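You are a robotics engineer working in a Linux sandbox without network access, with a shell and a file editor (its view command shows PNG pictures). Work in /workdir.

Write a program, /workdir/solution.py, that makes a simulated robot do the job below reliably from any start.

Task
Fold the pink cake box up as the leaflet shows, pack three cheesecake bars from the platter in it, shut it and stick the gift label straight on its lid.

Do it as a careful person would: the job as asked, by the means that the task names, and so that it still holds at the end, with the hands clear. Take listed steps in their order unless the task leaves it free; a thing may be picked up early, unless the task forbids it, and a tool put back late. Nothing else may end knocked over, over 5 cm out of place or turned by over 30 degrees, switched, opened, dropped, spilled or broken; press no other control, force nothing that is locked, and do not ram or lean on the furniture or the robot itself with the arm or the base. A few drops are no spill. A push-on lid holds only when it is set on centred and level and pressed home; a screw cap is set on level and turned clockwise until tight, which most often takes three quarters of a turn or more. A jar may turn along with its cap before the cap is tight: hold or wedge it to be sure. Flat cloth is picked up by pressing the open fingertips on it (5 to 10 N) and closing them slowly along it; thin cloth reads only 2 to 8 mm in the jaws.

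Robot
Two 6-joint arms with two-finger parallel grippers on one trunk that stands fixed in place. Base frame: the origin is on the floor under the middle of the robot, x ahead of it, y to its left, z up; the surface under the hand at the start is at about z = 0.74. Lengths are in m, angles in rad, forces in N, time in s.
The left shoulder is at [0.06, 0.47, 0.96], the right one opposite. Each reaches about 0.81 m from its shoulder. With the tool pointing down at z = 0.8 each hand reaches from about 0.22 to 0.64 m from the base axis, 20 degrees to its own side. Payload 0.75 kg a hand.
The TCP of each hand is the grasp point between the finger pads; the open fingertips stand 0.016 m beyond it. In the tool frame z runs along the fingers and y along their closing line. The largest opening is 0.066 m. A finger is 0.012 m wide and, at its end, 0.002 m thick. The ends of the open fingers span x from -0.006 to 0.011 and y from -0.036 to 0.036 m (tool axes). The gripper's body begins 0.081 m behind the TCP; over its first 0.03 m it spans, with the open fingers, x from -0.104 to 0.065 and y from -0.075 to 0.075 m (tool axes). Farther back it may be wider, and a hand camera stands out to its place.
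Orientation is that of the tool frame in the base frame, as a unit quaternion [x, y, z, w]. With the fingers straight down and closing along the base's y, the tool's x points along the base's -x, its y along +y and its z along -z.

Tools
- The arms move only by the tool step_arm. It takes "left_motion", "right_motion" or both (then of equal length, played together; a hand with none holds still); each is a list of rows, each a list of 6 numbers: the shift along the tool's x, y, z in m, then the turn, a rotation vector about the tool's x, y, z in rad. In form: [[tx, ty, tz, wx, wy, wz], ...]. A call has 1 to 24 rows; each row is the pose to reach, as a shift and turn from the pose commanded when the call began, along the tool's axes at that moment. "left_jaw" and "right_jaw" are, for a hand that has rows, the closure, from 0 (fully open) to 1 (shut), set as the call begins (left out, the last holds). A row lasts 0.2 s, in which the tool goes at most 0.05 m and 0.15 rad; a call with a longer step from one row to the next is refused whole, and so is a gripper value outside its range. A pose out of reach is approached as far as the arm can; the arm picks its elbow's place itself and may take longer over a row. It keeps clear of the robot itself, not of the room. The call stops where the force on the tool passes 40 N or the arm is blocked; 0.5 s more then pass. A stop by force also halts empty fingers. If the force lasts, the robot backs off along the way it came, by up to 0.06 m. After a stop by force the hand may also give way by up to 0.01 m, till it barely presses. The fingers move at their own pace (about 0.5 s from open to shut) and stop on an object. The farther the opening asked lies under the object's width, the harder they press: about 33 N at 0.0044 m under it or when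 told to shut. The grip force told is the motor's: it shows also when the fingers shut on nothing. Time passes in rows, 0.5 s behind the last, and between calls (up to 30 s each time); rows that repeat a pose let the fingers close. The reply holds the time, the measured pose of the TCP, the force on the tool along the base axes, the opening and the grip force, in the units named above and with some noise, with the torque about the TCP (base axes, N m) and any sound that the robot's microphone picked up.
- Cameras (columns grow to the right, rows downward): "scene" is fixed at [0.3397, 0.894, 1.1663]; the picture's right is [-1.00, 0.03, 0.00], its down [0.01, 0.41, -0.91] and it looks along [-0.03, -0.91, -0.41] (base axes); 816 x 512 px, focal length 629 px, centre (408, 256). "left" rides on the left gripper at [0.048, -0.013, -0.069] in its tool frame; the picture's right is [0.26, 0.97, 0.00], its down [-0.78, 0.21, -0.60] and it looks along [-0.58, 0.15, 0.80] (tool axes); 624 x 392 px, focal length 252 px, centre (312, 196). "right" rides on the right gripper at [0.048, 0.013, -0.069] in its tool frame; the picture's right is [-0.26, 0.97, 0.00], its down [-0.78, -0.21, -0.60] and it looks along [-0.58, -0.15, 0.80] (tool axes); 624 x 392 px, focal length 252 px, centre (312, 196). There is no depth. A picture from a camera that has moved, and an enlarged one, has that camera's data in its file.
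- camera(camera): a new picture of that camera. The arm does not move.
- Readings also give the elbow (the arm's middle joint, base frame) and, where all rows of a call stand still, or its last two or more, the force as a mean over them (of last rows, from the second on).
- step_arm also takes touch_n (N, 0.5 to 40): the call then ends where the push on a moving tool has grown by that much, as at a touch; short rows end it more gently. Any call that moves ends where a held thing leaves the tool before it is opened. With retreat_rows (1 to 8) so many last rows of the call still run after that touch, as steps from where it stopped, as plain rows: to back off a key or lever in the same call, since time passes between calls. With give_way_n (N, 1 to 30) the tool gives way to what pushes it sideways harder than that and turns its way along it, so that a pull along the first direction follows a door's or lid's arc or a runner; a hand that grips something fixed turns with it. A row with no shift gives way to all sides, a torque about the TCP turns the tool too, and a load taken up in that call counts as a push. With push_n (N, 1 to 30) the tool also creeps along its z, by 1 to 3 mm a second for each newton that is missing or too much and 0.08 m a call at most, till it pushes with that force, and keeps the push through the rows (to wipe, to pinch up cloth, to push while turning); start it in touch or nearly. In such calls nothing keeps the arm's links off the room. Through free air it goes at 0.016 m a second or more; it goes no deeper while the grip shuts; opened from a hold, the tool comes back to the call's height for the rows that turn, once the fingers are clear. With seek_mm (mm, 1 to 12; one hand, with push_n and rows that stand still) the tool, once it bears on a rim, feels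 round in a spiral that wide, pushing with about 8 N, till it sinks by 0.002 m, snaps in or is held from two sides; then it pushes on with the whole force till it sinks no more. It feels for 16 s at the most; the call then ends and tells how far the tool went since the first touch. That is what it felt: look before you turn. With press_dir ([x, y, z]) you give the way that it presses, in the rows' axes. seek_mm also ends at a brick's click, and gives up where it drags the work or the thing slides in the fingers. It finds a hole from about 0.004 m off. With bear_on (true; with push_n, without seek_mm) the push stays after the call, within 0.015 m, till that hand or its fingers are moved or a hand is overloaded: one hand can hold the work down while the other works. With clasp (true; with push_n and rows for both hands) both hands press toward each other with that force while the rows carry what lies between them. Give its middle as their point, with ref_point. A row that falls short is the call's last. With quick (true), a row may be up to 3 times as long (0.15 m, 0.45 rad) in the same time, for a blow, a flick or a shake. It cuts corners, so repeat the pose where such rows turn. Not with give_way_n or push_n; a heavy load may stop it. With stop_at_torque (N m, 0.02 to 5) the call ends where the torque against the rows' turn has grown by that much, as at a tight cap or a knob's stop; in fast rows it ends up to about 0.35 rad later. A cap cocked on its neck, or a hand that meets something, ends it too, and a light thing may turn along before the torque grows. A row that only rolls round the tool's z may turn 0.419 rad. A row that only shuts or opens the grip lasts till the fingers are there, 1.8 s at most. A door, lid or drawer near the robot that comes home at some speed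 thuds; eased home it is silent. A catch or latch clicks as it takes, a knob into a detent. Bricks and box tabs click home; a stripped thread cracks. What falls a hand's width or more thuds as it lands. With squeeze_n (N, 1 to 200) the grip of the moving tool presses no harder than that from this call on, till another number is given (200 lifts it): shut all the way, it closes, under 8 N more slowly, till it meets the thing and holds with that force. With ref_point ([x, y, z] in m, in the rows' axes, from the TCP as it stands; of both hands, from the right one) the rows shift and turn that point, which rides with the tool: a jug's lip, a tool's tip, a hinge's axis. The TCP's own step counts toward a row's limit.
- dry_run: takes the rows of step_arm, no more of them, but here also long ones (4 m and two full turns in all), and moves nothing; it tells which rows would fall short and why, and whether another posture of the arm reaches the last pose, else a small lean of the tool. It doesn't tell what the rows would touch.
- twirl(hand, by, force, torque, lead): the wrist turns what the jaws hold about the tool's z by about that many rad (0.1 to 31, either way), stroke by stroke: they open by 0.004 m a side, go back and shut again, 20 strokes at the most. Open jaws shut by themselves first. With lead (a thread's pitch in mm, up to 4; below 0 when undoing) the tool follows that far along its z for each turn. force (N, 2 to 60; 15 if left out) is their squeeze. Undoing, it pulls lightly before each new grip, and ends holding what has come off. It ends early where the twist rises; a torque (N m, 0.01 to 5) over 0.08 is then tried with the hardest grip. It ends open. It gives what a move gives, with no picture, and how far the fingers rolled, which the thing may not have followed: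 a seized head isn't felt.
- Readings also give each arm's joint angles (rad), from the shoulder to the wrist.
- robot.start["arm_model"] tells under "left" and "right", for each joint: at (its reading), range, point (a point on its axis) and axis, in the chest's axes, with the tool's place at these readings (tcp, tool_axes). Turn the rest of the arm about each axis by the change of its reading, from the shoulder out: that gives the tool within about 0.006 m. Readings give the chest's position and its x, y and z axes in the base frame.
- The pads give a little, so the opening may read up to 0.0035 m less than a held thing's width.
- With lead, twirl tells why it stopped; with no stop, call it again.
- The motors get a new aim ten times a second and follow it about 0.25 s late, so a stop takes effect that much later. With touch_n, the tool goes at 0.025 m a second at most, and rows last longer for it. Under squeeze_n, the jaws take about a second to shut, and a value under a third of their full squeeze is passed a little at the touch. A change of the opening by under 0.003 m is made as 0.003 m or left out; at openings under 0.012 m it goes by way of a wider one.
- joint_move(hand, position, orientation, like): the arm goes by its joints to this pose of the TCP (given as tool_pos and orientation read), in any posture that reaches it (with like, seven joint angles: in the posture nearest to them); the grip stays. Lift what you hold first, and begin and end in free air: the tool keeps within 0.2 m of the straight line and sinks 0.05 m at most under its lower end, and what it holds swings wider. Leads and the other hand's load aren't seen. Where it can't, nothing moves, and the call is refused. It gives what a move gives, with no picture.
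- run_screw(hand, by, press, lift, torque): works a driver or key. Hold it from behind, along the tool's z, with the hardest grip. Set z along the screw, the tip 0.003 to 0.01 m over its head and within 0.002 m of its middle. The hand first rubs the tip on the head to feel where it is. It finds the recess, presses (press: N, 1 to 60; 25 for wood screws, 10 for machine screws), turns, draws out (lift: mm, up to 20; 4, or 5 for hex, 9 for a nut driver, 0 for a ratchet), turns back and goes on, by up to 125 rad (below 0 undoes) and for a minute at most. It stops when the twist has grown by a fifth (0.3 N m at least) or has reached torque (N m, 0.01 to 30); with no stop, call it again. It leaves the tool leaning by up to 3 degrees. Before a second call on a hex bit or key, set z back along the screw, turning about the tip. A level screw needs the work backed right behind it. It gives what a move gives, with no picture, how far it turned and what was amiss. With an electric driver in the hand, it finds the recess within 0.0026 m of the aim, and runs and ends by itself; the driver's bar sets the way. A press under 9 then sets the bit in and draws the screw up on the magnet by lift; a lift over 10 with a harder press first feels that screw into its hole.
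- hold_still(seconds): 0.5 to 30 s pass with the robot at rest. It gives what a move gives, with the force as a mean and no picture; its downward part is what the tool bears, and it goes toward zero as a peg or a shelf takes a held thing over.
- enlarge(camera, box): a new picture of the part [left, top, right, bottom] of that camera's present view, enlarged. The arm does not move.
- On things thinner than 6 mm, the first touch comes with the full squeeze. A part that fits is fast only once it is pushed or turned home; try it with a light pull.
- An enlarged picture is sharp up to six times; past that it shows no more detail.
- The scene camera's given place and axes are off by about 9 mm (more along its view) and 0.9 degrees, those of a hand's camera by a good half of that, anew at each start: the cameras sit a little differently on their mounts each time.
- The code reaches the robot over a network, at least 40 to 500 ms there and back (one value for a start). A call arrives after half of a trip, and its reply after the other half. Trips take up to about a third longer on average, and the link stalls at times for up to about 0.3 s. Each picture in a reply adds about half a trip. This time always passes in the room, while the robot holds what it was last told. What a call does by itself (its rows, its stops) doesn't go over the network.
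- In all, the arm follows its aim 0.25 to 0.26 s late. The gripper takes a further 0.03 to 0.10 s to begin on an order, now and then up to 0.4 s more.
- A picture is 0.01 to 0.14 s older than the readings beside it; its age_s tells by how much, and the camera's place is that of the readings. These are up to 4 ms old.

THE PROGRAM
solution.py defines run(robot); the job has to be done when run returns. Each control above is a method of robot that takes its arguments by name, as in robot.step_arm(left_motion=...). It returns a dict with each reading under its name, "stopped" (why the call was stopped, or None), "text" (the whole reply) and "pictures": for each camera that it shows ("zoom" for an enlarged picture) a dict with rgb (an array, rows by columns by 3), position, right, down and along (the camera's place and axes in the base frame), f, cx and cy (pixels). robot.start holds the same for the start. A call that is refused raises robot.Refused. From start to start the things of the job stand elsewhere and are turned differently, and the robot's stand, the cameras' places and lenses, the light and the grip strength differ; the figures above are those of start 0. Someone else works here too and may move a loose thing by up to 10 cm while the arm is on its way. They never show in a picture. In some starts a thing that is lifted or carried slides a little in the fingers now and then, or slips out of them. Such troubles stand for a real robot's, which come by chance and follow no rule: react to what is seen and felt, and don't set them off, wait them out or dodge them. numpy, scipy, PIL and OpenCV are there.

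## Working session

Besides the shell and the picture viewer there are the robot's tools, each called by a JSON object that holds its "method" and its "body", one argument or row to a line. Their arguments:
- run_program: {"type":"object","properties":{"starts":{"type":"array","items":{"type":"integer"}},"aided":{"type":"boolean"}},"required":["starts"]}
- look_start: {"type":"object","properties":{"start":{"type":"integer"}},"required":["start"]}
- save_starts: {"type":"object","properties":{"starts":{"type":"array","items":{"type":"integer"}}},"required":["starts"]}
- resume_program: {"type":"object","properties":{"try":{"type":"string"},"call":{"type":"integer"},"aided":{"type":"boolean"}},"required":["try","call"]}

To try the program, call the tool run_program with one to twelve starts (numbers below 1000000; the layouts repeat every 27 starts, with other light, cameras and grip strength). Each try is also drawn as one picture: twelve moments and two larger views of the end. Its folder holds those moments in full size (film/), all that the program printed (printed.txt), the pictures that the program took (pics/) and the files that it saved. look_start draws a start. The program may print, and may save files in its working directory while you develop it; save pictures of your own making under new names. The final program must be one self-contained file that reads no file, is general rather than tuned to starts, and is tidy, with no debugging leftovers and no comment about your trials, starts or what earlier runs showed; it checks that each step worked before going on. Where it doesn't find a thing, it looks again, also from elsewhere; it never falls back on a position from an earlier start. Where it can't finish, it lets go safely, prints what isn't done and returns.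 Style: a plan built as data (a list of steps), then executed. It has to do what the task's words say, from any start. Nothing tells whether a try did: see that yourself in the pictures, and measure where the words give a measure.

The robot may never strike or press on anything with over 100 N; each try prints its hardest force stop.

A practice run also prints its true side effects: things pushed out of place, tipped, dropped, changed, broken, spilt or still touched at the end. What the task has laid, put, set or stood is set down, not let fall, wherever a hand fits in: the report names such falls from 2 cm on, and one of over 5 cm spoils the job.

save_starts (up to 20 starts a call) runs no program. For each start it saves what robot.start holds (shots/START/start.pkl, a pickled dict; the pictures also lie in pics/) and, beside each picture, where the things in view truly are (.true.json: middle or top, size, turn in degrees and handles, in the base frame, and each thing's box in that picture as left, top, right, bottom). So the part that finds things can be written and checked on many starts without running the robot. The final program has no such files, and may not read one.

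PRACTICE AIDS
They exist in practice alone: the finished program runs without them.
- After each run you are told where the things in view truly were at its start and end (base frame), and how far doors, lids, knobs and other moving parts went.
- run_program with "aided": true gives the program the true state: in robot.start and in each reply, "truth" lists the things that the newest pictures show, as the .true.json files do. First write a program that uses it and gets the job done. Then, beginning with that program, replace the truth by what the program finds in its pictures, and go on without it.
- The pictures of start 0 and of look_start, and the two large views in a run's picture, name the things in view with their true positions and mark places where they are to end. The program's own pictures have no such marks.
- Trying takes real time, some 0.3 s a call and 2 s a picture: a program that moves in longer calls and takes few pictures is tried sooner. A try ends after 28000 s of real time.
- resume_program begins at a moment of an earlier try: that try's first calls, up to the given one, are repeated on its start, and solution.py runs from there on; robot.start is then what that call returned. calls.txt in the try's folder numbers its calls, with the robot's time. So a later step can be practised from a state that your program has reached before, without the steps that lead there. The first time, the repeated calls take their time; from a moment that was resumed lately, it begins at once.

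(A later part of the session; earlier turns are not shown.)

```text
truly, parts that move: pink cake box front wall turns from 90 (shut) to 0 (open) degrees: 0 at the start, 0 to 144.7 on the way, 85.5 at the end; pink cake box right front ear turns from 90 (shut) to 0 (open) degrees: -0 at the start, -18.5 to 146.5 on the way, 86.3 at the end; pink cake box right outer wall turns from 90 (shut) to 0 (open) degrees: -0 at the start, -0.1 to 2.2 on the way, 0.3 at the end; pink cake box right wall top turns from 90 (shut) to 0 (open) degrees: 0 at the start, -0.7 to 1.4 on the way, 0.7 at the end; pink cake box back wall turns from 90 (shut) to 0 (open) degrees: -0 at the start, -0.4 to 147.4 on the way, 82.6 at the end; pink cake box left front ear turns from 90 (shut) to 0 (open) degrees: -0 at the start, -6.6 to 148 on the way, 87.6 at the end; pink cake box right back ear turns from 90 (shut) to 0 (open) degrees: 0 at the start, -26.1 to 140.3 on the way, 82.5 at the end; pink cake box left outer wall turns from 90 (shut) to 0 (open) degrees: -0 at the start, -0.1 to 90.3 on the way, 51.5 at the end
FAILED 12 latch the left wall it did not work in 4 tries
END step 12 t=1254 real 1668 | F=86 B=83 LFE=88 LBE=84 LO=52 LT=41 LI=69 RFE=86 RBE=82 RI=22 | 0.336 0.001 -90 tilt 0

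start 38: the program ran to its end; ended at 1865 s after 1213 calls; force stops 0; side effects: none; picture: runs/089_start38/film.png
truly, at the start (base frame, m): pink cake box middle [0.348, -0.013, 0.741], turned -92.0 degrees; cheesecake bar middle [0.357, 0.469, 0.758], turned 18.0 degrees; pink cake box inside top [0.352, -0.013, 0.743], turned -92.0 degrees; cheesecake bar middle [0.401, 0.319, 0.758], turned 19.0 degrees; cheesecake bar middle [0.379, 0.394, 0.758], turned 14.0 degrees; gift label middle [0.408, -0.406, 0.815], turned -116.0 degrees; pink cake box right outer wall middle [0.344, -0.138, 0.741], turned to -0.0 degrees (shut 90.0, open 0.0); pink cake box back wall middle [0.436, -0.016, 0.741], turned to -0.0 degrees (shut 90.0, open 0.0); pink cake box front wall middle [0.26, -0.01, 0.741], turned to 0.0 degrees (shut 90.0, open 0.0); pink cake box right back ear middle [0.431, -0.13, 0.741], turned to 0.0 degrees (shut 90.0, open 0.0); pink cake box right wall top middle [0.343, -0.173, 0.741], turned to 0.0 degrees (shut 90.0, open 0.0); pink cake box right front ear middle [0.258, -0.125, 0.741], turned to -0.0 degrees (shut 90.0, open 0.0); pink cake box right inner wall middle [0.342, -0.207, 0.741], turned to 0.0 degrees (shut 90.0, open 0.0); pink cake box left outer wall middle [0.352, 0.112, 0.741], turned to -0.0 degrees (shut 90.0, open 0.0); pink cake box lid middle [0.522, -0.018, 0.741], turned to -0.0 degrees (shut 90.0, open 0.0); pink cake box right lid wing middle [0.519, -0.124, 0.741], turned to 0.0 degrees (shut 90.0, open 0.0)
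truly, at the end (base frame, m): gift label middle [0.401, 0.009, 0.804], turned -86.0 degrees; pink cake box left wall top middle [0.409, 0.117, 0.805], turned to 83.0 degrees (shut 90.0, open 0.0); pink cake box left outer wall middle [0.409, 0.12, 0.773], turned to 89.6 degrees (shut 90.0, open 0.0); pink cake box left lid wing middle [0.41, 0.109, 0.779], turned to 89.1 degrees (shut 90.0, open 0.0); pink cake box left inner wall middle [0.409, 0.113, 0.774], turned to 96.3 degrees (shut 90.0, open 0.0); pink cake box right wall top middle [0.411, -0.064, 0.805], turned to 90.4 degrees (shut 90.0, open 0.0); platter middle [0.379, 0.394, 0.743], turned 16.0 degrees; pink cake box right outer wall middle [0.411, -0.067, 0.773], turned to 89.6 degrees (shut 90.0, open 0.0); label feeder middle [0.442, -0.423, 0.777], turned -116.0 degrees; pink cake box right lid wing middle [0.412, -0.056, 0.779], turned to 89.0 degrees (shut 90.0, open 0.0); pink cake box right inner wall middle [0.411, -0.06, 0.773], turned to 88.9 degrees (shut 90.0, open 0.0); pink cake box lid middle [0.41, 0.026, 0.802], turned to 91.2 degrees (shut 90.0, open 0.0); pink cake box front wall middle [0.353, 0.026, 0.773], turned to 89.2 degrees (shut 90.0, open 0.0)
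truly, parts that move: pink cake box right outer wall turns from 90 (shut) to 0 (open) degrees: -0 at the start, -0.1 to 90.4 on the way, 89.6 at the end; pink cake box back wall turns from 90 (shut) to 0 (open) degrees: -0 at the start, -0.7 to 144.5 on the way, 91.2 at the end; pink cake box front wall turns from 90 (shut) to 0 (open) degrees: 0 at the start, 0 to 148.7 on the way, 89.2 at the end; pink cake box right back ear turns from 90 (shut) to 0 (open) degrees: 0 at the start, -18.4 to 139 on the way, 89.5 at the end; pink cake box right wall top turns from 90 (shut) to 0 (open) degrees: 0 at the start, -4.6 to 91.1 on the way, 90.4 at the end; pink cake box right front ear turns from 90 (shut) to 0 (open) degrees: -0 at the start, -28.7 to 141.6 on the way, 89.5 at the end; pink cake box right inner wall turns from 90 (shut) to 0 (open) degrees: 0 at the start, 0 to 107.6 on the way, 88.9 at the end; pink cake box left outer wall turns from 90 (shut) to 0 (open) degrees: -0 at the start, -0.2 to 90.4 on the way, 89.6 at the end
END step 25 t=1865 real 3032 | F=89 B=91 lid=91 T=88 LFE=90 LBE=90 LW=89 LO=90 LT=83 LI=96 RFE=90 RBE=90 RW=89 RO=90 RT=90 RI=89 | 0.336 -0.005 -88 tilt 0
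```

```bash
cd /workdir; ls; wc -l src/*; ls runs | tail -20; cat devcfg.py; cat mk.sh
```

```text
chk.py
ck
dev
devcfg.py
final.py
lay.py
mk.sh
mont.py
pics
runs
shots
solution.py
src
start0
tr.sh
   133 src/a_kin.py
   206 src/b_arm.py
   130 src/c_model.py
   224 src/d_sight.py
   120 src/dev.py
    98 src/e_things.py
   423 src/exp.py
   100 src/f_room.py
   240 src/g_bench.py
   471 src/h_job.py
    86 src/i_plan.py
  2231 total
087_start6
087_start7
088_start10
088_start11
088_start2
088_start4
088_start6
088_start7
089_start27
089_start28
089_start29
089_start30
089_start31
089_start33
089_start35
089_start36
089_start37
089_start38
089_start39
089_start40
STOP = 99; LIMIT = 4800; PEEK = ['stick_label', 'peel_label']; HOOK = ''
cd /workdir && cat src/[a-i]_*.py > final.py && if [ "$1" = final ]; then cp final.py solution.py; else cat final.py src/dev.py > solution.py; fi && python3 -c "import solution"
```

```bash
cd /workdir; cat src/h_job.py
```

```text
class Job(Bench):
    """The skills. Each begins and ends with the hands free; s is -1 for the left side and 1 for the right."""

    def __init__(self, api):
        super().__init__(api)
        self.beyond = dict.fromkeys(SIDE, 0.0)  # how far above a side wall's upper crease its top is pinched, mm
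        self.latched = dict.fromkeys(SIDE, 0)  # how often a side wall was pressed home; with a click it counts twice
        self.labelled = False

    def rock(self, arm, hinge, out, length, mount, start, top):
        """Raise a panel from one angle to another: stand one finger on its crease, draw the other against its
        edge, and tip the hand. A panel that is already raised may also ride up that finger."""
        bot, press = self.bot, 22
        upright = self.on(1, (*hinge, CARD), (0, 0), mount)
        out = self.way(*out)
        axis = np.cross(out, UP)

        def tipped(pivot, angle, width=None):
            R = turn(axis * np.radians(angle)) @ upright[:3, :3]
            return straddle(pose(pivot - R @ TIP, R), out, (width or arm.width / MM) + 2)

        foot = apply(upright, TIP) + (length * cosd(min(start, 30)) - 63) * MM * out
        bot.swing(arm, raised(tipped(foot, -2, 66), 60), jaw=66)
        self.glance(arm)
        bot.settle(arm, raised(tipped(foot, -2, 66), 8))
        bot.go(arm, tipped(foot, -2, 66))
        bot.go(arm, arm.goal, arm.goal, push=-press * UP)
        bot.go(arm, *[arm.goal] * 6, jaw=0 if start < 8 else 38, squeeze_n=12)
        if arm.width < 0.045 and start < 8:
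            raise Trouble('the finger slid over the edge of the card')
        pivot, angle = np.r_[apply(straddle(arm.pose, -out, arm.width / MM + 2), TIP)[:2], foot[2]], 0
        for _ in range(4):
            ridden = 0 if start < 8 else np.degrees(np.arccos(min(arm.width / MM / length, cosd(start))))
            more = np.clip(min(top - ridden, 50) - angle, 0, 14)
            if more > 2:
                path = arm.within_reach([tipped(pivot, angle + t * more) for t in np.linspace(0, 1, 4)])
                bot.go(arm, *path, push=-0.7 * press * UP)
                angle += more * (len(path) - 1) / 3
        bot.wait(3)
        bot.go(arm, tipped(pivot, 0.75 * angle), tipped(pivot, 0.5 * angle))
        bot.go(arm, raised(arm.goal, 3), arm.goal, arm.goal, push=0, jaw=66, squeeze_n=200)
        bot.go(arm, pose(0.06 * (UP + 0.2 * out)) @ arm.goal)

    def rock_front(self):
        self.rock(self.bot.left, (-58, -56.5), (0, -1), 63, (1, 0), self.box.angles['front'], 80)

    def rock_side(self, s):
        self.rock(self.hands(s)[0], (s * 163.2, -10), (s, 0), 61, (0, -1), self.box.angles[f'{SIDE[s]} inner'], 45)

    def flap(self, s, panel, angles, x, y, slant, off=0):
        """A hand that reaches in from the side to pinch a panel at a point, with the box folded to these angles."""
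        R = axes((-s * cosd(slant), -sind(slant), 0), (s * sind(slant), -cosd(slant), 0))
        return self.box.folded(angles).frames()[panel] @ pose(np.array([s * x, y, CARD / 2 + off]) * MM - R @ TIP, R)

    def back_ear(self, s, angle, wall, off=0):
        ear = f'{SIDE[s]} back ear'
        return self.flap(s, ear, {ear: angle, 'back': wall}, 107, 92.5, 36, off)

    def seesaw(self):
        """Press the raised front wall down so that the rest of the blank rises, and pinch the left back ear."""
        bot, (left, right), front = self.bot, self.bot.arms, self.box.angles['front']
        tilted = lambda tilt: about(apply(self.box.frame, [0, -56.5 * MM, 0]), self.way(1, 0), tilt)
        finger = lambda y, z: self.on(1, (30, y, z), (20, 27), (-1, 0))
        y, z, ear = -56.5 - 45 * cosd(front), 45 * sind(front), self.back_ear(-1, 20, 0)
        bot.swing(left, raised(drawn_back(tilted(25) @ ear, 90), 110), True)
        bot.go(left, raised(drawn_back(tilted(25) @ ear, 80), 40), jaw=66)
        bot.swing(right, finger(y - 3, z + 48), jaw=0)
        self.glance(right)
        bot.go(right, finger(y, z + 10))
        bot.go(right, finger(y / 3 - 68, 0.75 * z), finger(-102, 5), step=0.008, push=-6 * UP)
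        views = [self.view('left'), self.view('scene')]
        tilt = max(range(50), key=lambda tilt: sum(
            view.overlap(apply(tilted(tilt), self.box.folded({'front': tilt}).edges()[0])) for view in views))
        if tilt < 9:
            raise Trouble('the blank did not rise')
        grip = tilted(max(tilt, 20)) @ ear
        bot.settle(left, drawn_back(grip, 60))
        bot.go(left, grip, step=0.015)
        self.pinch(left)
        bot.go(right, self.on(1, (30, -100, 50), (20, 5), (-1, 0)), self.on(1, (200, -70, 150), (20, 5), (-1, 0)), push=0)

    def fold_back_wall(self):
        """Swing the back wall far over by its ear and press it farther, since it springs back by a third."""
        bot, (left, right) = self.bot, self.bot.arms
        ear = lambda wall: self.back_ear(-1, np.clip((90 - wall) / 2, -22, 28), wall)
        finger = lambda *tip: self.on(1, tip, (12, 10), (1, 0))
        behind = lambda wall: finger(45, 56.5 + 50 * cosd(wall), 3 + 50 * sind(wall))
        if self.box.angles['back'] < 30:
            self.seesaw()
            bot.go(left, ear(45), step=0.01)
            start = 60
        else:
            start = self.box.angles['back']
            self.take_back_ear(-1)
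        bot.go(left, *map(ear, np.linspace(start, 140, 9)), push=-6 * UP, step=0.01)
        bot.swing(right, finger(200, 40, 120), jaw=0)
        bot.go(right, finger(60, 40, 90))
        bot.settle(right, raised(behind(136), 15))
        bot.go(right, behind(136), behind(140))
        bot.go(left, left.goal, left.goal, jaw=36, push=0)
        bot.go(right, behind(147), behind(154), step=0.005, push=-12 * UP)
        bot.wait(6)
        bot.go(right, behind(147), behind(138), step=0.005, push=-3 * UP)
        bot.go(left, *[left.goal] * 5, jaw=0, push=-4 * UP)
        bot.go(right, raised(behind(138), 20), finger(60, 40, 90), finger(220, 0, 140), push=0)
        bot.go(left, ear(130), ear(120), ear(108), self.back_ear(-1, -3, 92), push=-3 * UP)
        bot.go(left, left.goal, left.goal, jaw=30, push=0)
        bot.go(left, raised(drawn_back(left.goal, 70), 20))

    def take_back_ear(self, s):
        """Come at an ear from the front, where there is room, so that the far finger draws it on; gives its angle."""
        bot, arm, angle = self.bot, self.hands(s)[0], self.box.angles[f'{SIDE[s]} back ear']
        grip = self.back_ear(s, max(angle, 40), self.box.angles['back'])
        astride = self.back_ear(s, max(angle, 40), self.box.angles['back'], min(0, 18 - 51 * sind(40 - angle)))
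        bot.swing(arm, raised(drawn_back(astride, 90), 70), True)
        bot.settle(arm, drawn_back(astride, 60), jaw=66 if angle < 30 else 40)
        bot.go(arm, drawn_back(astride, 4), grip, step=0.012)
        bot.go(arm, grip, jaw=24)
        self.pinch(arm)
        return max(angle, 40)

    def turn_ear(self, arm, ear, start, top):
        """Turn a pinched ear so far over that it springs back to square, and open the jaws there."""
        self.bot.go(arm, *arm.within_reach([ear(angle) for angle in (*np.linspace(start, 135, 10), *range(138, top + 1, 3))]))
        self.bot.wait(8)
        self.bot.go(arm, ear(130), ear(120), ear(107), ear(94))
        self.bot.go(arm, arm.goal, arm.goal, jaw=24)

    def fold_back_ear(self, s):
        bot, (arm, other) = self.bot, self.hands(s)
        ear = lambda angle: self.back_ear(s, angle, 90)
        self.hold(other, self.handle(-s), 22)
        self.turn_ear(arm, ear, self.take_back_ear(s), 144)
        bot.go(arm, raised(drawn_back(ear(88), 30), 20), raised(drawn_back(ear(85), 70), 50))
        self.park(s)
        self.let_go(other, 120)

    def fold_front_wall(self):
        """Push the front wall far over with a fingertip."""
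        bot, (left, right) = self.bot, self.bot.arms
        finger = lambda y, z, lean: self.on(1, (35, y, z), (-15, lean), (0, -1))
        arc = lambda angle, radius, lean: finger(-56.5 - radius * cosd(angle), 1 + radius * sind(angle), lean)
        self.hold(right, self.on(1, (145, 0, 3), (18, 0), (1, 0)), 25)
        bot.swing(left, finger(-125, 100, 5), jaw=0)
        bot.go(left, finger(-124, 16, 5))
        bot.go(left, arc(25, 58, 5), arc(40, 52, 0), arc(55, 50, -5), arc(70, 50, -10),
               *[arc(angle, 52, -12) for angle in range(85, 161, 15)], step=0.008, push=-4 * UP)
        bot.wait(12)
        bot.go(left, *[arc(angle, 52, -12) for angle in (130, 110, 90, 70)], arc(65, 60, -10), arc(75, 110, -10), step=0.015, push=0)
        self.park(-1)
        self.let_go(right, 120)

    def fold_front_ear(self, s):
        """Pinch an ear from above and turn it. At the end the box swivels the other way, which spares the wrist."""
        bot, (arm, other) = self.bot, self.hands(s)
        start = max(self.box.angles[f'{SIDE[s]} front ear'], 0)

        def ear(angle):
            swivel = about(apply(self.handle(-s), TIP), UP, -s * max(0, angle - 120) / 4)
            return swivel @ self.on(s, (90 + 34 * cosd(angle), -57.5 + 34 * sind(angle), 42), (0, 0), (-cosd(angle), -sind(angle)))

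        self.hold(other, self.handle(-s), 22)
        bot.swing(arm, raised(ear(start), 58), jaw=36)
        bot.settle(arm, raised(ear(start), 33))
        bot.go(arm, ear(start))
        self.pinch(arm)
        self.turn_ear(arm, ear, start, 150)
        bot.go(arm, raised(ear(90), 68))
        self.park(s)
        self.let_go(other, 120)

    def across(self, s, x, y, z, lean, width=0):
        """A hand whose jaws open across a side wall, with its outer fingertip at a point."""
        return straddle(self.on(s, (x, y, z), lean), self.way(-s, 0), width)

    def hold_floor(self, s):
        self.hold(self.hands(s)[0], self.on(s, (50, -22, 3), (4, 0), (1, 0)), 24, high=110)

    def crease_side(self, s):
        """Swing a side wall up by its raised end, then pinch it at its top and bend that over."""
        bot, (arm, other) = self.bot, self.hands(s)
        finger = lambda x, z, width: self.across(s, x, -8, z, (0, 0), width)

        def wall(angle, lean, radius=63.1, beyond=None):
            beyond = self.beyond[s] if beyond is None else beyond
            return self.across(s, 93.2 + radius * cosd(angle) + beyond * sind(lean), -8,
                               CARD / 2 + radius * sind(angle) + beyond * cosd(lean), (lean, 0))

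        self.hold_floor(-s)
        if self.box.angles[f'{SIDE[s]} outer'] < 25:
            bot.swing(arm, finger(230, 90, 40), jaw=40)
            bot.settle(arm, finger(230, 8, 40))
            bot.go(arm, *[finger(x, z, 40) for x, z in ((219, 9), (211, 22), (199, 34), (183, 42), (170, 42))], step=0.008)
            bot.go(arm, *[finger(166, 42, 0)] * 5, jaw=0, squeeze_n=200)
            bot.go(arm, *[wall(angle, 0, 70, 40) for angle in range(10, 91, 10)], step=0.012)
            bot.wait(3)
            bot.go(arm, wall(70, 10, 70, 40), wall(55, 15, 70, 40))
            bot.go(arm, arm.goal, arm.goal, jaw=56)
        else:  # pinched too low the top stayed straight, too high the next crease bent instead
            self.beyond[s] += 3 if self.box.angles[f'{SIDE[s]} top'] < 9 else -3
            bot.swing(arm, wall(48, 15, 70, 90), jaw=56)
        bot.settle(arm, wall(48, 15))
        bot.insist(arm, wall(56, 15), wall(68, 15), jaw=20, along=self.way(s * cosd(68), 0) + UP * sind(68), most=4, within=0.7)
        self.pinch(arm)
        bot.go(arm, wall(60, 0), wall(55, -10), wall(45, -20), wall(35, -28), wall(27, -28), step=0.008, push=0)
        bot.wait(4)
        bot.go(arm, wall(36, -22), wall(44, -15))
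        bot.go(arm, arm.goal, arm.goal, jaw=30)
        bot.go(arm, wall(44, -15, beyond=80))
        self.park(s)
        self.let_go(other, 110)

    def latch_side(self, s):
        """Roll a side wall over the ears between the jaws, squeeze it, and press its tabs into the floor."""
        bot, (arm, other), inward = self.bot, self.hands(s), self.way(-s, 0)
        finger = lambda x, z, lean, width: self.across(s, x, -22, z, (lean, max(0, 8 - lean / 2)), width)
        self.hold_floor(-s)
        bot.heard = ''
        bot.swing(arm, finger(240, 110, 30, 64), True, jaw=64)
        bot.settle(arm, finger(205, 56, 33, 64))
        bot.go(arm, finger(150, 46, 33, 64), finger(125, 42, 33, 64), step=0.008, push=2 * inward)
        bot.go(arm, finger(110, 44, 33, 64), step=0.008)
        bot.go(arm, finger(110, 46, 35, 50))
        bot.go(arm, arm.goal, jaw=50)
        for z, lean in ((48, 35), (46, 26), (43, 18), (39, 10)):
            bot.insist(arm, finger(97, z, lean, 50), along=inward, step=0.005)
        for width, z in ((41, 39), (32, 38), (23, 37)):
            bot.go(arm, finger(96, z, 2, width))
            bot.insist(arm, arm.goal, arm.goal, jaw=width, along=inward)
        self.folds.update({f'{SIDE[s]} outer': 51, f'{SIDE[s]} top': 45, f'{SIDE[s]} inner': 58})  # should it spring back
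        for z in (28, 40):  # tabs that catch on the floor come free when the fingers rise
            bot.go(arm, arm.goal, finger(95, z, 2, 23), jaw=23, push=0, step=0.005)
            bot.go(arm, finger(90.3, z, 1, 0), jaw=12)
            bot.go(arm, *[arm.goal] * 4, jaw=0)
            if arm.width < 11 * MM:
                break
        self.check_jaws(arm, 6, 11)
        bot.go(arm, arm.goal, arm.goal, jaw=0, squeeze_n=13)
        for z in (18, 10, 2):
            bot.go(arm, finger(90.3, z, 1, 0), step=0.002)
        bot.go(arm, finger(90.3, self.where(arm)[2], 2, 0))
        bot.go(arm, arm.goal, jaw=30, squeeze_n=200)
        bot.go(arm, raised(arm.goal, 80))
        self.park(s)
        top = self.on(s, (87.5, -8, 67), (3, -8), (1, 0))
        self.hover(arm, top)
        for force in (0, 12, 24):
            bot.go(arm, top, top, push=-force * UP)
        self.let_go(arm, 40)
        self.park(s)
        self.let_go(other, 110)
        self.latched[s] += 1 + ('click' in bot.heard)

    def bars_packed(self):
        """How many bars lie in the box, from the width of the red that the hands' cameras see there."""
        spots = apply(self.box.frame, plane(slice(-84, 85, 2), slice(-54, 55, 2), 28) * MM)
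        red = np.max([sample(view.red, view.project(spots)) for view in self.views[1:]], axis=0)
        return round(2 * (red.mean(1) > 0.25).sum() / BAR[1])

    def pack(self, x):
        """Take the nearest bar by its sides and set it down in the box."""
        bot, left = self.bot, self.bot.left
        grip = lambda bar, z: bar @ pose([0, -8 * MM, TABLE + z * MM - bar[2, 3]], axes((0, sind(10), -cosd(10)), (0, 1, 0))) @ pose(-TIP)
        inside = lambda x, y, z: grip(self.box.frame @ pose(np.array([x, y, 0]) * MM), 10 + z)
        check_hold = lambda: self.check_jaws(left, BAR[1] - 6, BAR[1] + 6)

        def awkwardness(bar):
            q, miss = left.chain.posture(grip(bar, 15))
            return 1000 * miss + 9 * (abs(q[5]) > 2.7) + q[5]

        if x == 0:
            self.make_way()
        bar = min(self.seek_bars(self.box, 3 - self.bars_packed()), key=lambda bar: norm(bar[:2, 3] - self.box.place[:2]))
        bot.swing(left, grip(min((bar @ flat(0, 0, 0, yaw) for yaw in (90, -90)), key=awkwardness), 100), jaw=66)
        bot.settle(left, raised(left.goal, -10))
        bar = self.find_again(left, BAR_PATTERN, bar, 'bar')
        bar = min((bar @ flat(0, 0, 0, yaw) for yaw in (90, -90)), key=lambda bar: norm(grip(bar, 90) - left.goal))
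        bot.settle(left, grip(bar, 50))
        bot.go(left, grip(bar, 15), step=0.015)
        bot.go(left, *[left.goal] * 4, jaw=0, squeeze_n=4.5)
        try:
            check_hold()
            bot.go(left, grip(bar, 30), step=0.008)
            check_hold()
            beside = self.box.frame @ pose([-0.27, -0.01, 0])
            roll = np.degrees(left.chain.posture(inside(-270, -10, 45))[0][5] - left.q[5])
            sweep = roll + wrap(yaw_of(beside) - yaw_of(bar) - roll)
            bot.go(left, grip(bar, 55), step=0.015)
            bot.go(left, *[grip(flat(*blend(bar, beside, t)[:3, 3], yaw_of(bar) + t * sweep), 55) for t in np.linspace(0, 1, 7)[1:]])
            check_hold()
            bot.go(left, inside(-170, -10, 80), step=0.02)
            if self.has_moved(left):
                self.look(sides=(1,))
            bot.settle(left, inside(x, 2, 80), step=0.02)
            bot.settle(left, inside(x, 3, 35), step=0.015)
            bot.go(left, inside(x, 3, 1), step=0.008)
        except (Trouble, bot.api.Refused):
            if left.width > 0.02:
                bot.go(left, raised(left.goal, 12 - (left.tip[2] - TABLE) / MM), step=0.008, touch_n=8)
            raise
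        bot.go(left, left.goal, left.goal, jaw=46, squeeze_n=200)
        bot.go(left, inside(x, 3, 30), inside(x, -5, 90), inside(-120, -30, 110), step=0.015)

    def find_again(self, arm, pattern, frame, name):
        """A thing's frame as the hand that is about to take it sees it."""
        for found in find(self.view(arm.name), pattern._replace(least=0.55), frame, 25, range(-10, 11, 5)):
            return found
        raise Trouble(f'the {name} has been moved')

    def make_way(self):
        """Open the jaws between two bars to slide them apart."""
        bot, left = self.bot, self.bot.left
        between = self.on(1, (0, -8, 12), (0, -10))
        self.hover(left, raised(between, 18), 100)
        bot.go(left, between, step=0.008)
        for width in (15, 26, 36):
            bot.go(left, left.goal, left.goal, jaw=width)
        bot.go(left, raised(between, 85), self.on(1, (-120, -35, 120), (0, -10)))

    def fold_tuck(self):
        bot, (left, right) = self.bot, self.bot.arms
        tuck = lambda angle: self.flap(1, 'tuck', {'tuck': angle}, 60, 264, 20)
        start = self.box.angles['tuck']
        self.hold(left, self.handle(-1), 22)
        bot.swing(right, drawn_back(tuck(start), 90), True, jaw=40)
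        bot.settle(right, drawn_back(tuck(start), 50))
        bot.go(right, tuck(start), step=0.015)
        self.pinch(right)
        bot.go(right, *map(tuck, np.linspace(start, 120, 9)))
        bot.go(right, tuck(100), tuck(80), tuck(72))
        bot.go(right, right.goal, jaw=30)
        bot.go(right, drawn_back(tuck(72), 90))
        self.park(1)
        self.let_go(left, 40)

    def fold_wing(self, s):
        """A wing has to be turned some way before it can be squeezed against the lid."""
        (self.turn_wing if self.box.angles[f'{SIDE[s]} wing'] < 42 else self.squeeze_wing)(s)

    def turn_wing(self, s):
        bot, (arm, other), name = self.bot, self.hands(s), f'{SIDE[s]} wing'
        wing = lambda angle: self.flap(s, name, {name: angle}, 115, 182, 20)
        start = self.box.angles[name]
        self.hold(other, self.handle(-s), 24)
        bot.swing(arm, drawn_back(wing(0), 90), True, jaw=40)
        bot.settle(arm, drawn_back(wing(start), 45))
        bot.go(arm, wing(start), step=0.015)
        self.pinch(arm)
        bot.go(arm, *map(wing, np.linspace(start, 108, 7)))
        bot.wait(5)
        bot.go(arm, wing(85), wing(63))
        bot.go(arm, arm.goal, jaw=30)
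        bot.go(arm, drawn_back(wing(63), 50), drawn_back(wing(35), 70))
        self.park(s)
        self.let_go(other, 40)

    def squeeze_wing(self, s):
        """With the front wall clamped, push the wing on with one finger and squeeze it toward the other, behind the lid."""
        bot, (arm, other), inward = self.bot, self.hands(s), self.way(-s, 0)
        clamp = lambda x, y, z: self.on(-s, (x, y, z), (10, 0), (1, 0))
        astride = lambda x, width, behind: self.flap(s, 'lid', {}, x, 180, 22, width / 2 - behind)
        bot.swing(other, clamp(70, -85, 100), jaw=30)
        self.glance(other)
        bot.settle(other, clamp(35, -56.5, 78))
        bot.go(other, clamp(35, -56.5, 42), step=0.015)
        self.pinch(other)
        bot.go(other, other.goal, push=-24 * UP)
        bot.swing(arm, astride(190, 37, 12), True, jaw=37)
        bot.settle(arm, astride(150, 37, 12))
        bot.go(arm, astride(110, 37, 12), astride(82, 37, 12), step=0.01, push=3 * inward)
        bot.insist(arm, astride(66, 37, 12), along=inward, step=0.01, within=2)
        bot.insist(arm, astride(52, 37, 10), along=inward, step=0.01, within=2)
        bot.go(arm, *[astride(50, 22, 3)] * 6, jaw=0, squeeze_n=9, push=0)
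        bot.go(arm, astride(50, 30, 4), jaw=30, squeeze_n=200)
        bot.go(arm, astride(56, 40, 5), jaw=42)
        bot.go(arm, astride(70, 44, 5), astride(100, 44, 5), astride(150, 44, 5), step=0.008)
        self.park(s)
        bot.go(other, other.goal, push=0)
        bot.go(other, other.goal, jaw=30)
        bot.go(other, clamp(35, -56.5, 76), clamp(70, -85, 100))

    def shut(self):
        """Bend the tuck with one finger, lower the lid with both between the jaws, and press it home."""
        bot, (left, right), backward = self.bot, self.bot.arms, self.way(0, 1)
        finger = lambda y, z, lean: self.on(1, (35, y, z), (15, lean), (-1, 0))
        start, bent = self.box.angles['lid'], self.box.angles['tuck']
        steep = np.clip(start, 0, 35)

        def on_tuck(lid, tuck, width):
            frame = Box(0, 0, 0, {'back': 90, 'lid': lid, 'tuck': tuck}).frames()['tuck']
            return straddle(finger(*(apply(frame, [0, 264 * MM, 0]) - TABLE * UP)[1:] / MM, -max(steep, lid - 35)), backward, width)

        self.hold(left, self.handle(-1), 18)
        bot.swing(right, raised(on_tuck(start, bent, 52), 40), jaw=52)
        bot.settle(right, raised(on_tuck(start, bent, 52), 18))
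        start = min(start, 45)
        bot.go(right, on_tuck(start, max(bent, 90), 52), on_tuck(start, 117, 52), step=0.008, push=-5 * UP)
        for lid, tuck, width in ((8, 122, 42), (16, 128, 35), (24, 135, 30)):
            bot.go(right, on_tuck(max(lid, start), tuck, width), jaw=width, step=0.006, push=-2 * backward - 4 * UP)
        for lid in (35, 45, 55, 65, 73):
            bot.go(right, on_tuck(max(lid, start), 135, 30), step=0.006, push=-backward - 2 * UP)
        _, y, z = apply(inv(self.box.frame) @ straddle(right.pose, backward, 30), TIP) / MM
        for drop, lean, width in ((2, -26, 39), (4, -15, 52), (5, 0, 60)):
            bot.go(right, straddle(finger(y, z - drop, lean), -backward, width), jaw=width, push=-4 * UP)
        bot.go(right, finger(-42, 66, 0), step=0.005)
        bot.go(right, right.goal, right.goal, push=-12 * UP)
        self.let_go(right, 50)
        self.park(1)
        self.let_go(left)

    def peel_label(self):
        """Turn up the end of the label that stands out from its feeder with one finger, pinch it and peel it off."""
        bot, right = self.bot, self.bot.right
        label = self.seek_label()
        for down in np.linspace(np.interp(label[0, 3], (0.3, 0.4), (78, 50)), 78, 8):  # steeper near the robot's stand
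            postures = [right.chain.posture(on_label(label, y, z, down))[0] for y, z in ((-80, 60), (-30, 0), (0, 110))]
            if all(q[4] > 0.33 and abs(q[5]) < 2.3 for q in postures):
                break
        width = min(21 / cosd(down), 66)
        depth = 0.65 * width * cosd(down)
        under = lambda y, z=-depth: straddle(on_label(label, y, z, down), label[:3, 1], width)
        bot.swing(right, raised(drawn_back(under(-45), 50), 50), jaw=width)
        bot.settle(right, drawn_back(under(-45), 70))
        label = self.find_again(right, LABEL_PATTERN, label, 'label')
        bot.settle(right, drawn_back(under(-53), 25))
        bot.settle(right, under(-53), step=0.01)
        bot.insist(right, under(-40), along=label[:3, 1], most=1.5, within=2, step=0.005)
        bot.go(right, under(-37, 1), step=0.004, push=0)
        bot.settle(right, on_label(label, -15 - 15 * cosd(down), 15 * sind(down), down), jaw=26)
        bot.go(right, *[right.goal] * 4, jaw=0, squeeze_n=200)
        bot.go(right, *[on_label(label, y, z, down) for y, z in ((-16, 40), (-5, 70), (0, 110))], step=0.005)

    def label_over_lid(self, frames):
        """How the label lies in whichever of these frames it fits best, as the left hand sees it from above, or None."""
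        self.bot.swing(self.bot.left, self.on(1, (-30, 20, 190), (-30, 0), (-1, 0)), jaw=66)
        view = self.view('left')
        found = [(score, inv(frame) @ label) for frame in frames
                 for score, label in peaks(view, LABEL_PATTERN, frame, 26, range(-20, 21, 2), 1)[:1]]
        return max(found, key=lambda peak: peak[0])[1] if found else None

    def stick_label(self):
        """Lay the label on the lid, far end first, hold it down while the right hand lets go, and dab it on."""
        bot, (left, right) = self.bot, self.bot.arms
        self.peel_label()
        if self.has_moved(left):
            self.look(sides=(-1,))
        self.checked = True
        goal = self.box.frame @ pose(np.array([20, 0, 66]) * MM)
        bot.swing(right, on_label(goal, -25, 120, 25))
        bot.settle(right, on_label(goal, -22, 60, 25))
        hanging = lambda droop: goal @ pose([0, -0.022, 0.06], turn([-np.radians(droop), 0, 0])) @ pose([0, 0.031, 0])
        held = self.label_over_lid([hanging(droop) for droop in range(20, 45, 6)])
        aim = goal if held is None else goal @ inv(held)
        bot.settle(right, on_label(aim, -22, 55, 25))
        bot.go(right, on_label(aim, -22, 38, 25), on_label(aim, -27, 22, 28), on_label(aim, -30, 9, 35), step=0.004)
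        self.hold(left, self.on(1, (15, 22, 68), (-30, 0), (-1, 0)), 10)
        bot.go(right, right.goal, right.goal, jaw=12)
        bot.go(right, on_label(aim, -45, 6, 35), on_label(goal, -64, 6, 35), step=0.004, push=self.way(0, -3))
        bot.go(right, on_label(goal, -64, 60, 40), push=0)
        self.park(1)
        self.let_go(left, 12)
        for y in (37, 7, -7, -22, -37):
            spot = self.on(1, (20, y, 66), (-10, 0), (-1, 0))
            bot.go(left, raised(spot, 12), spot, step=0.008)
            bot.go(left, spot, push=-6 * UP)
            bot.go(left, raised(spot, 12), push=0)
        bot.go(left, raised(left.goal, 70))
        stuck = self.label_over_lid([goal])
        self.labelled = stuck is not None and abs(yaw_of(stuck)) < 10
```

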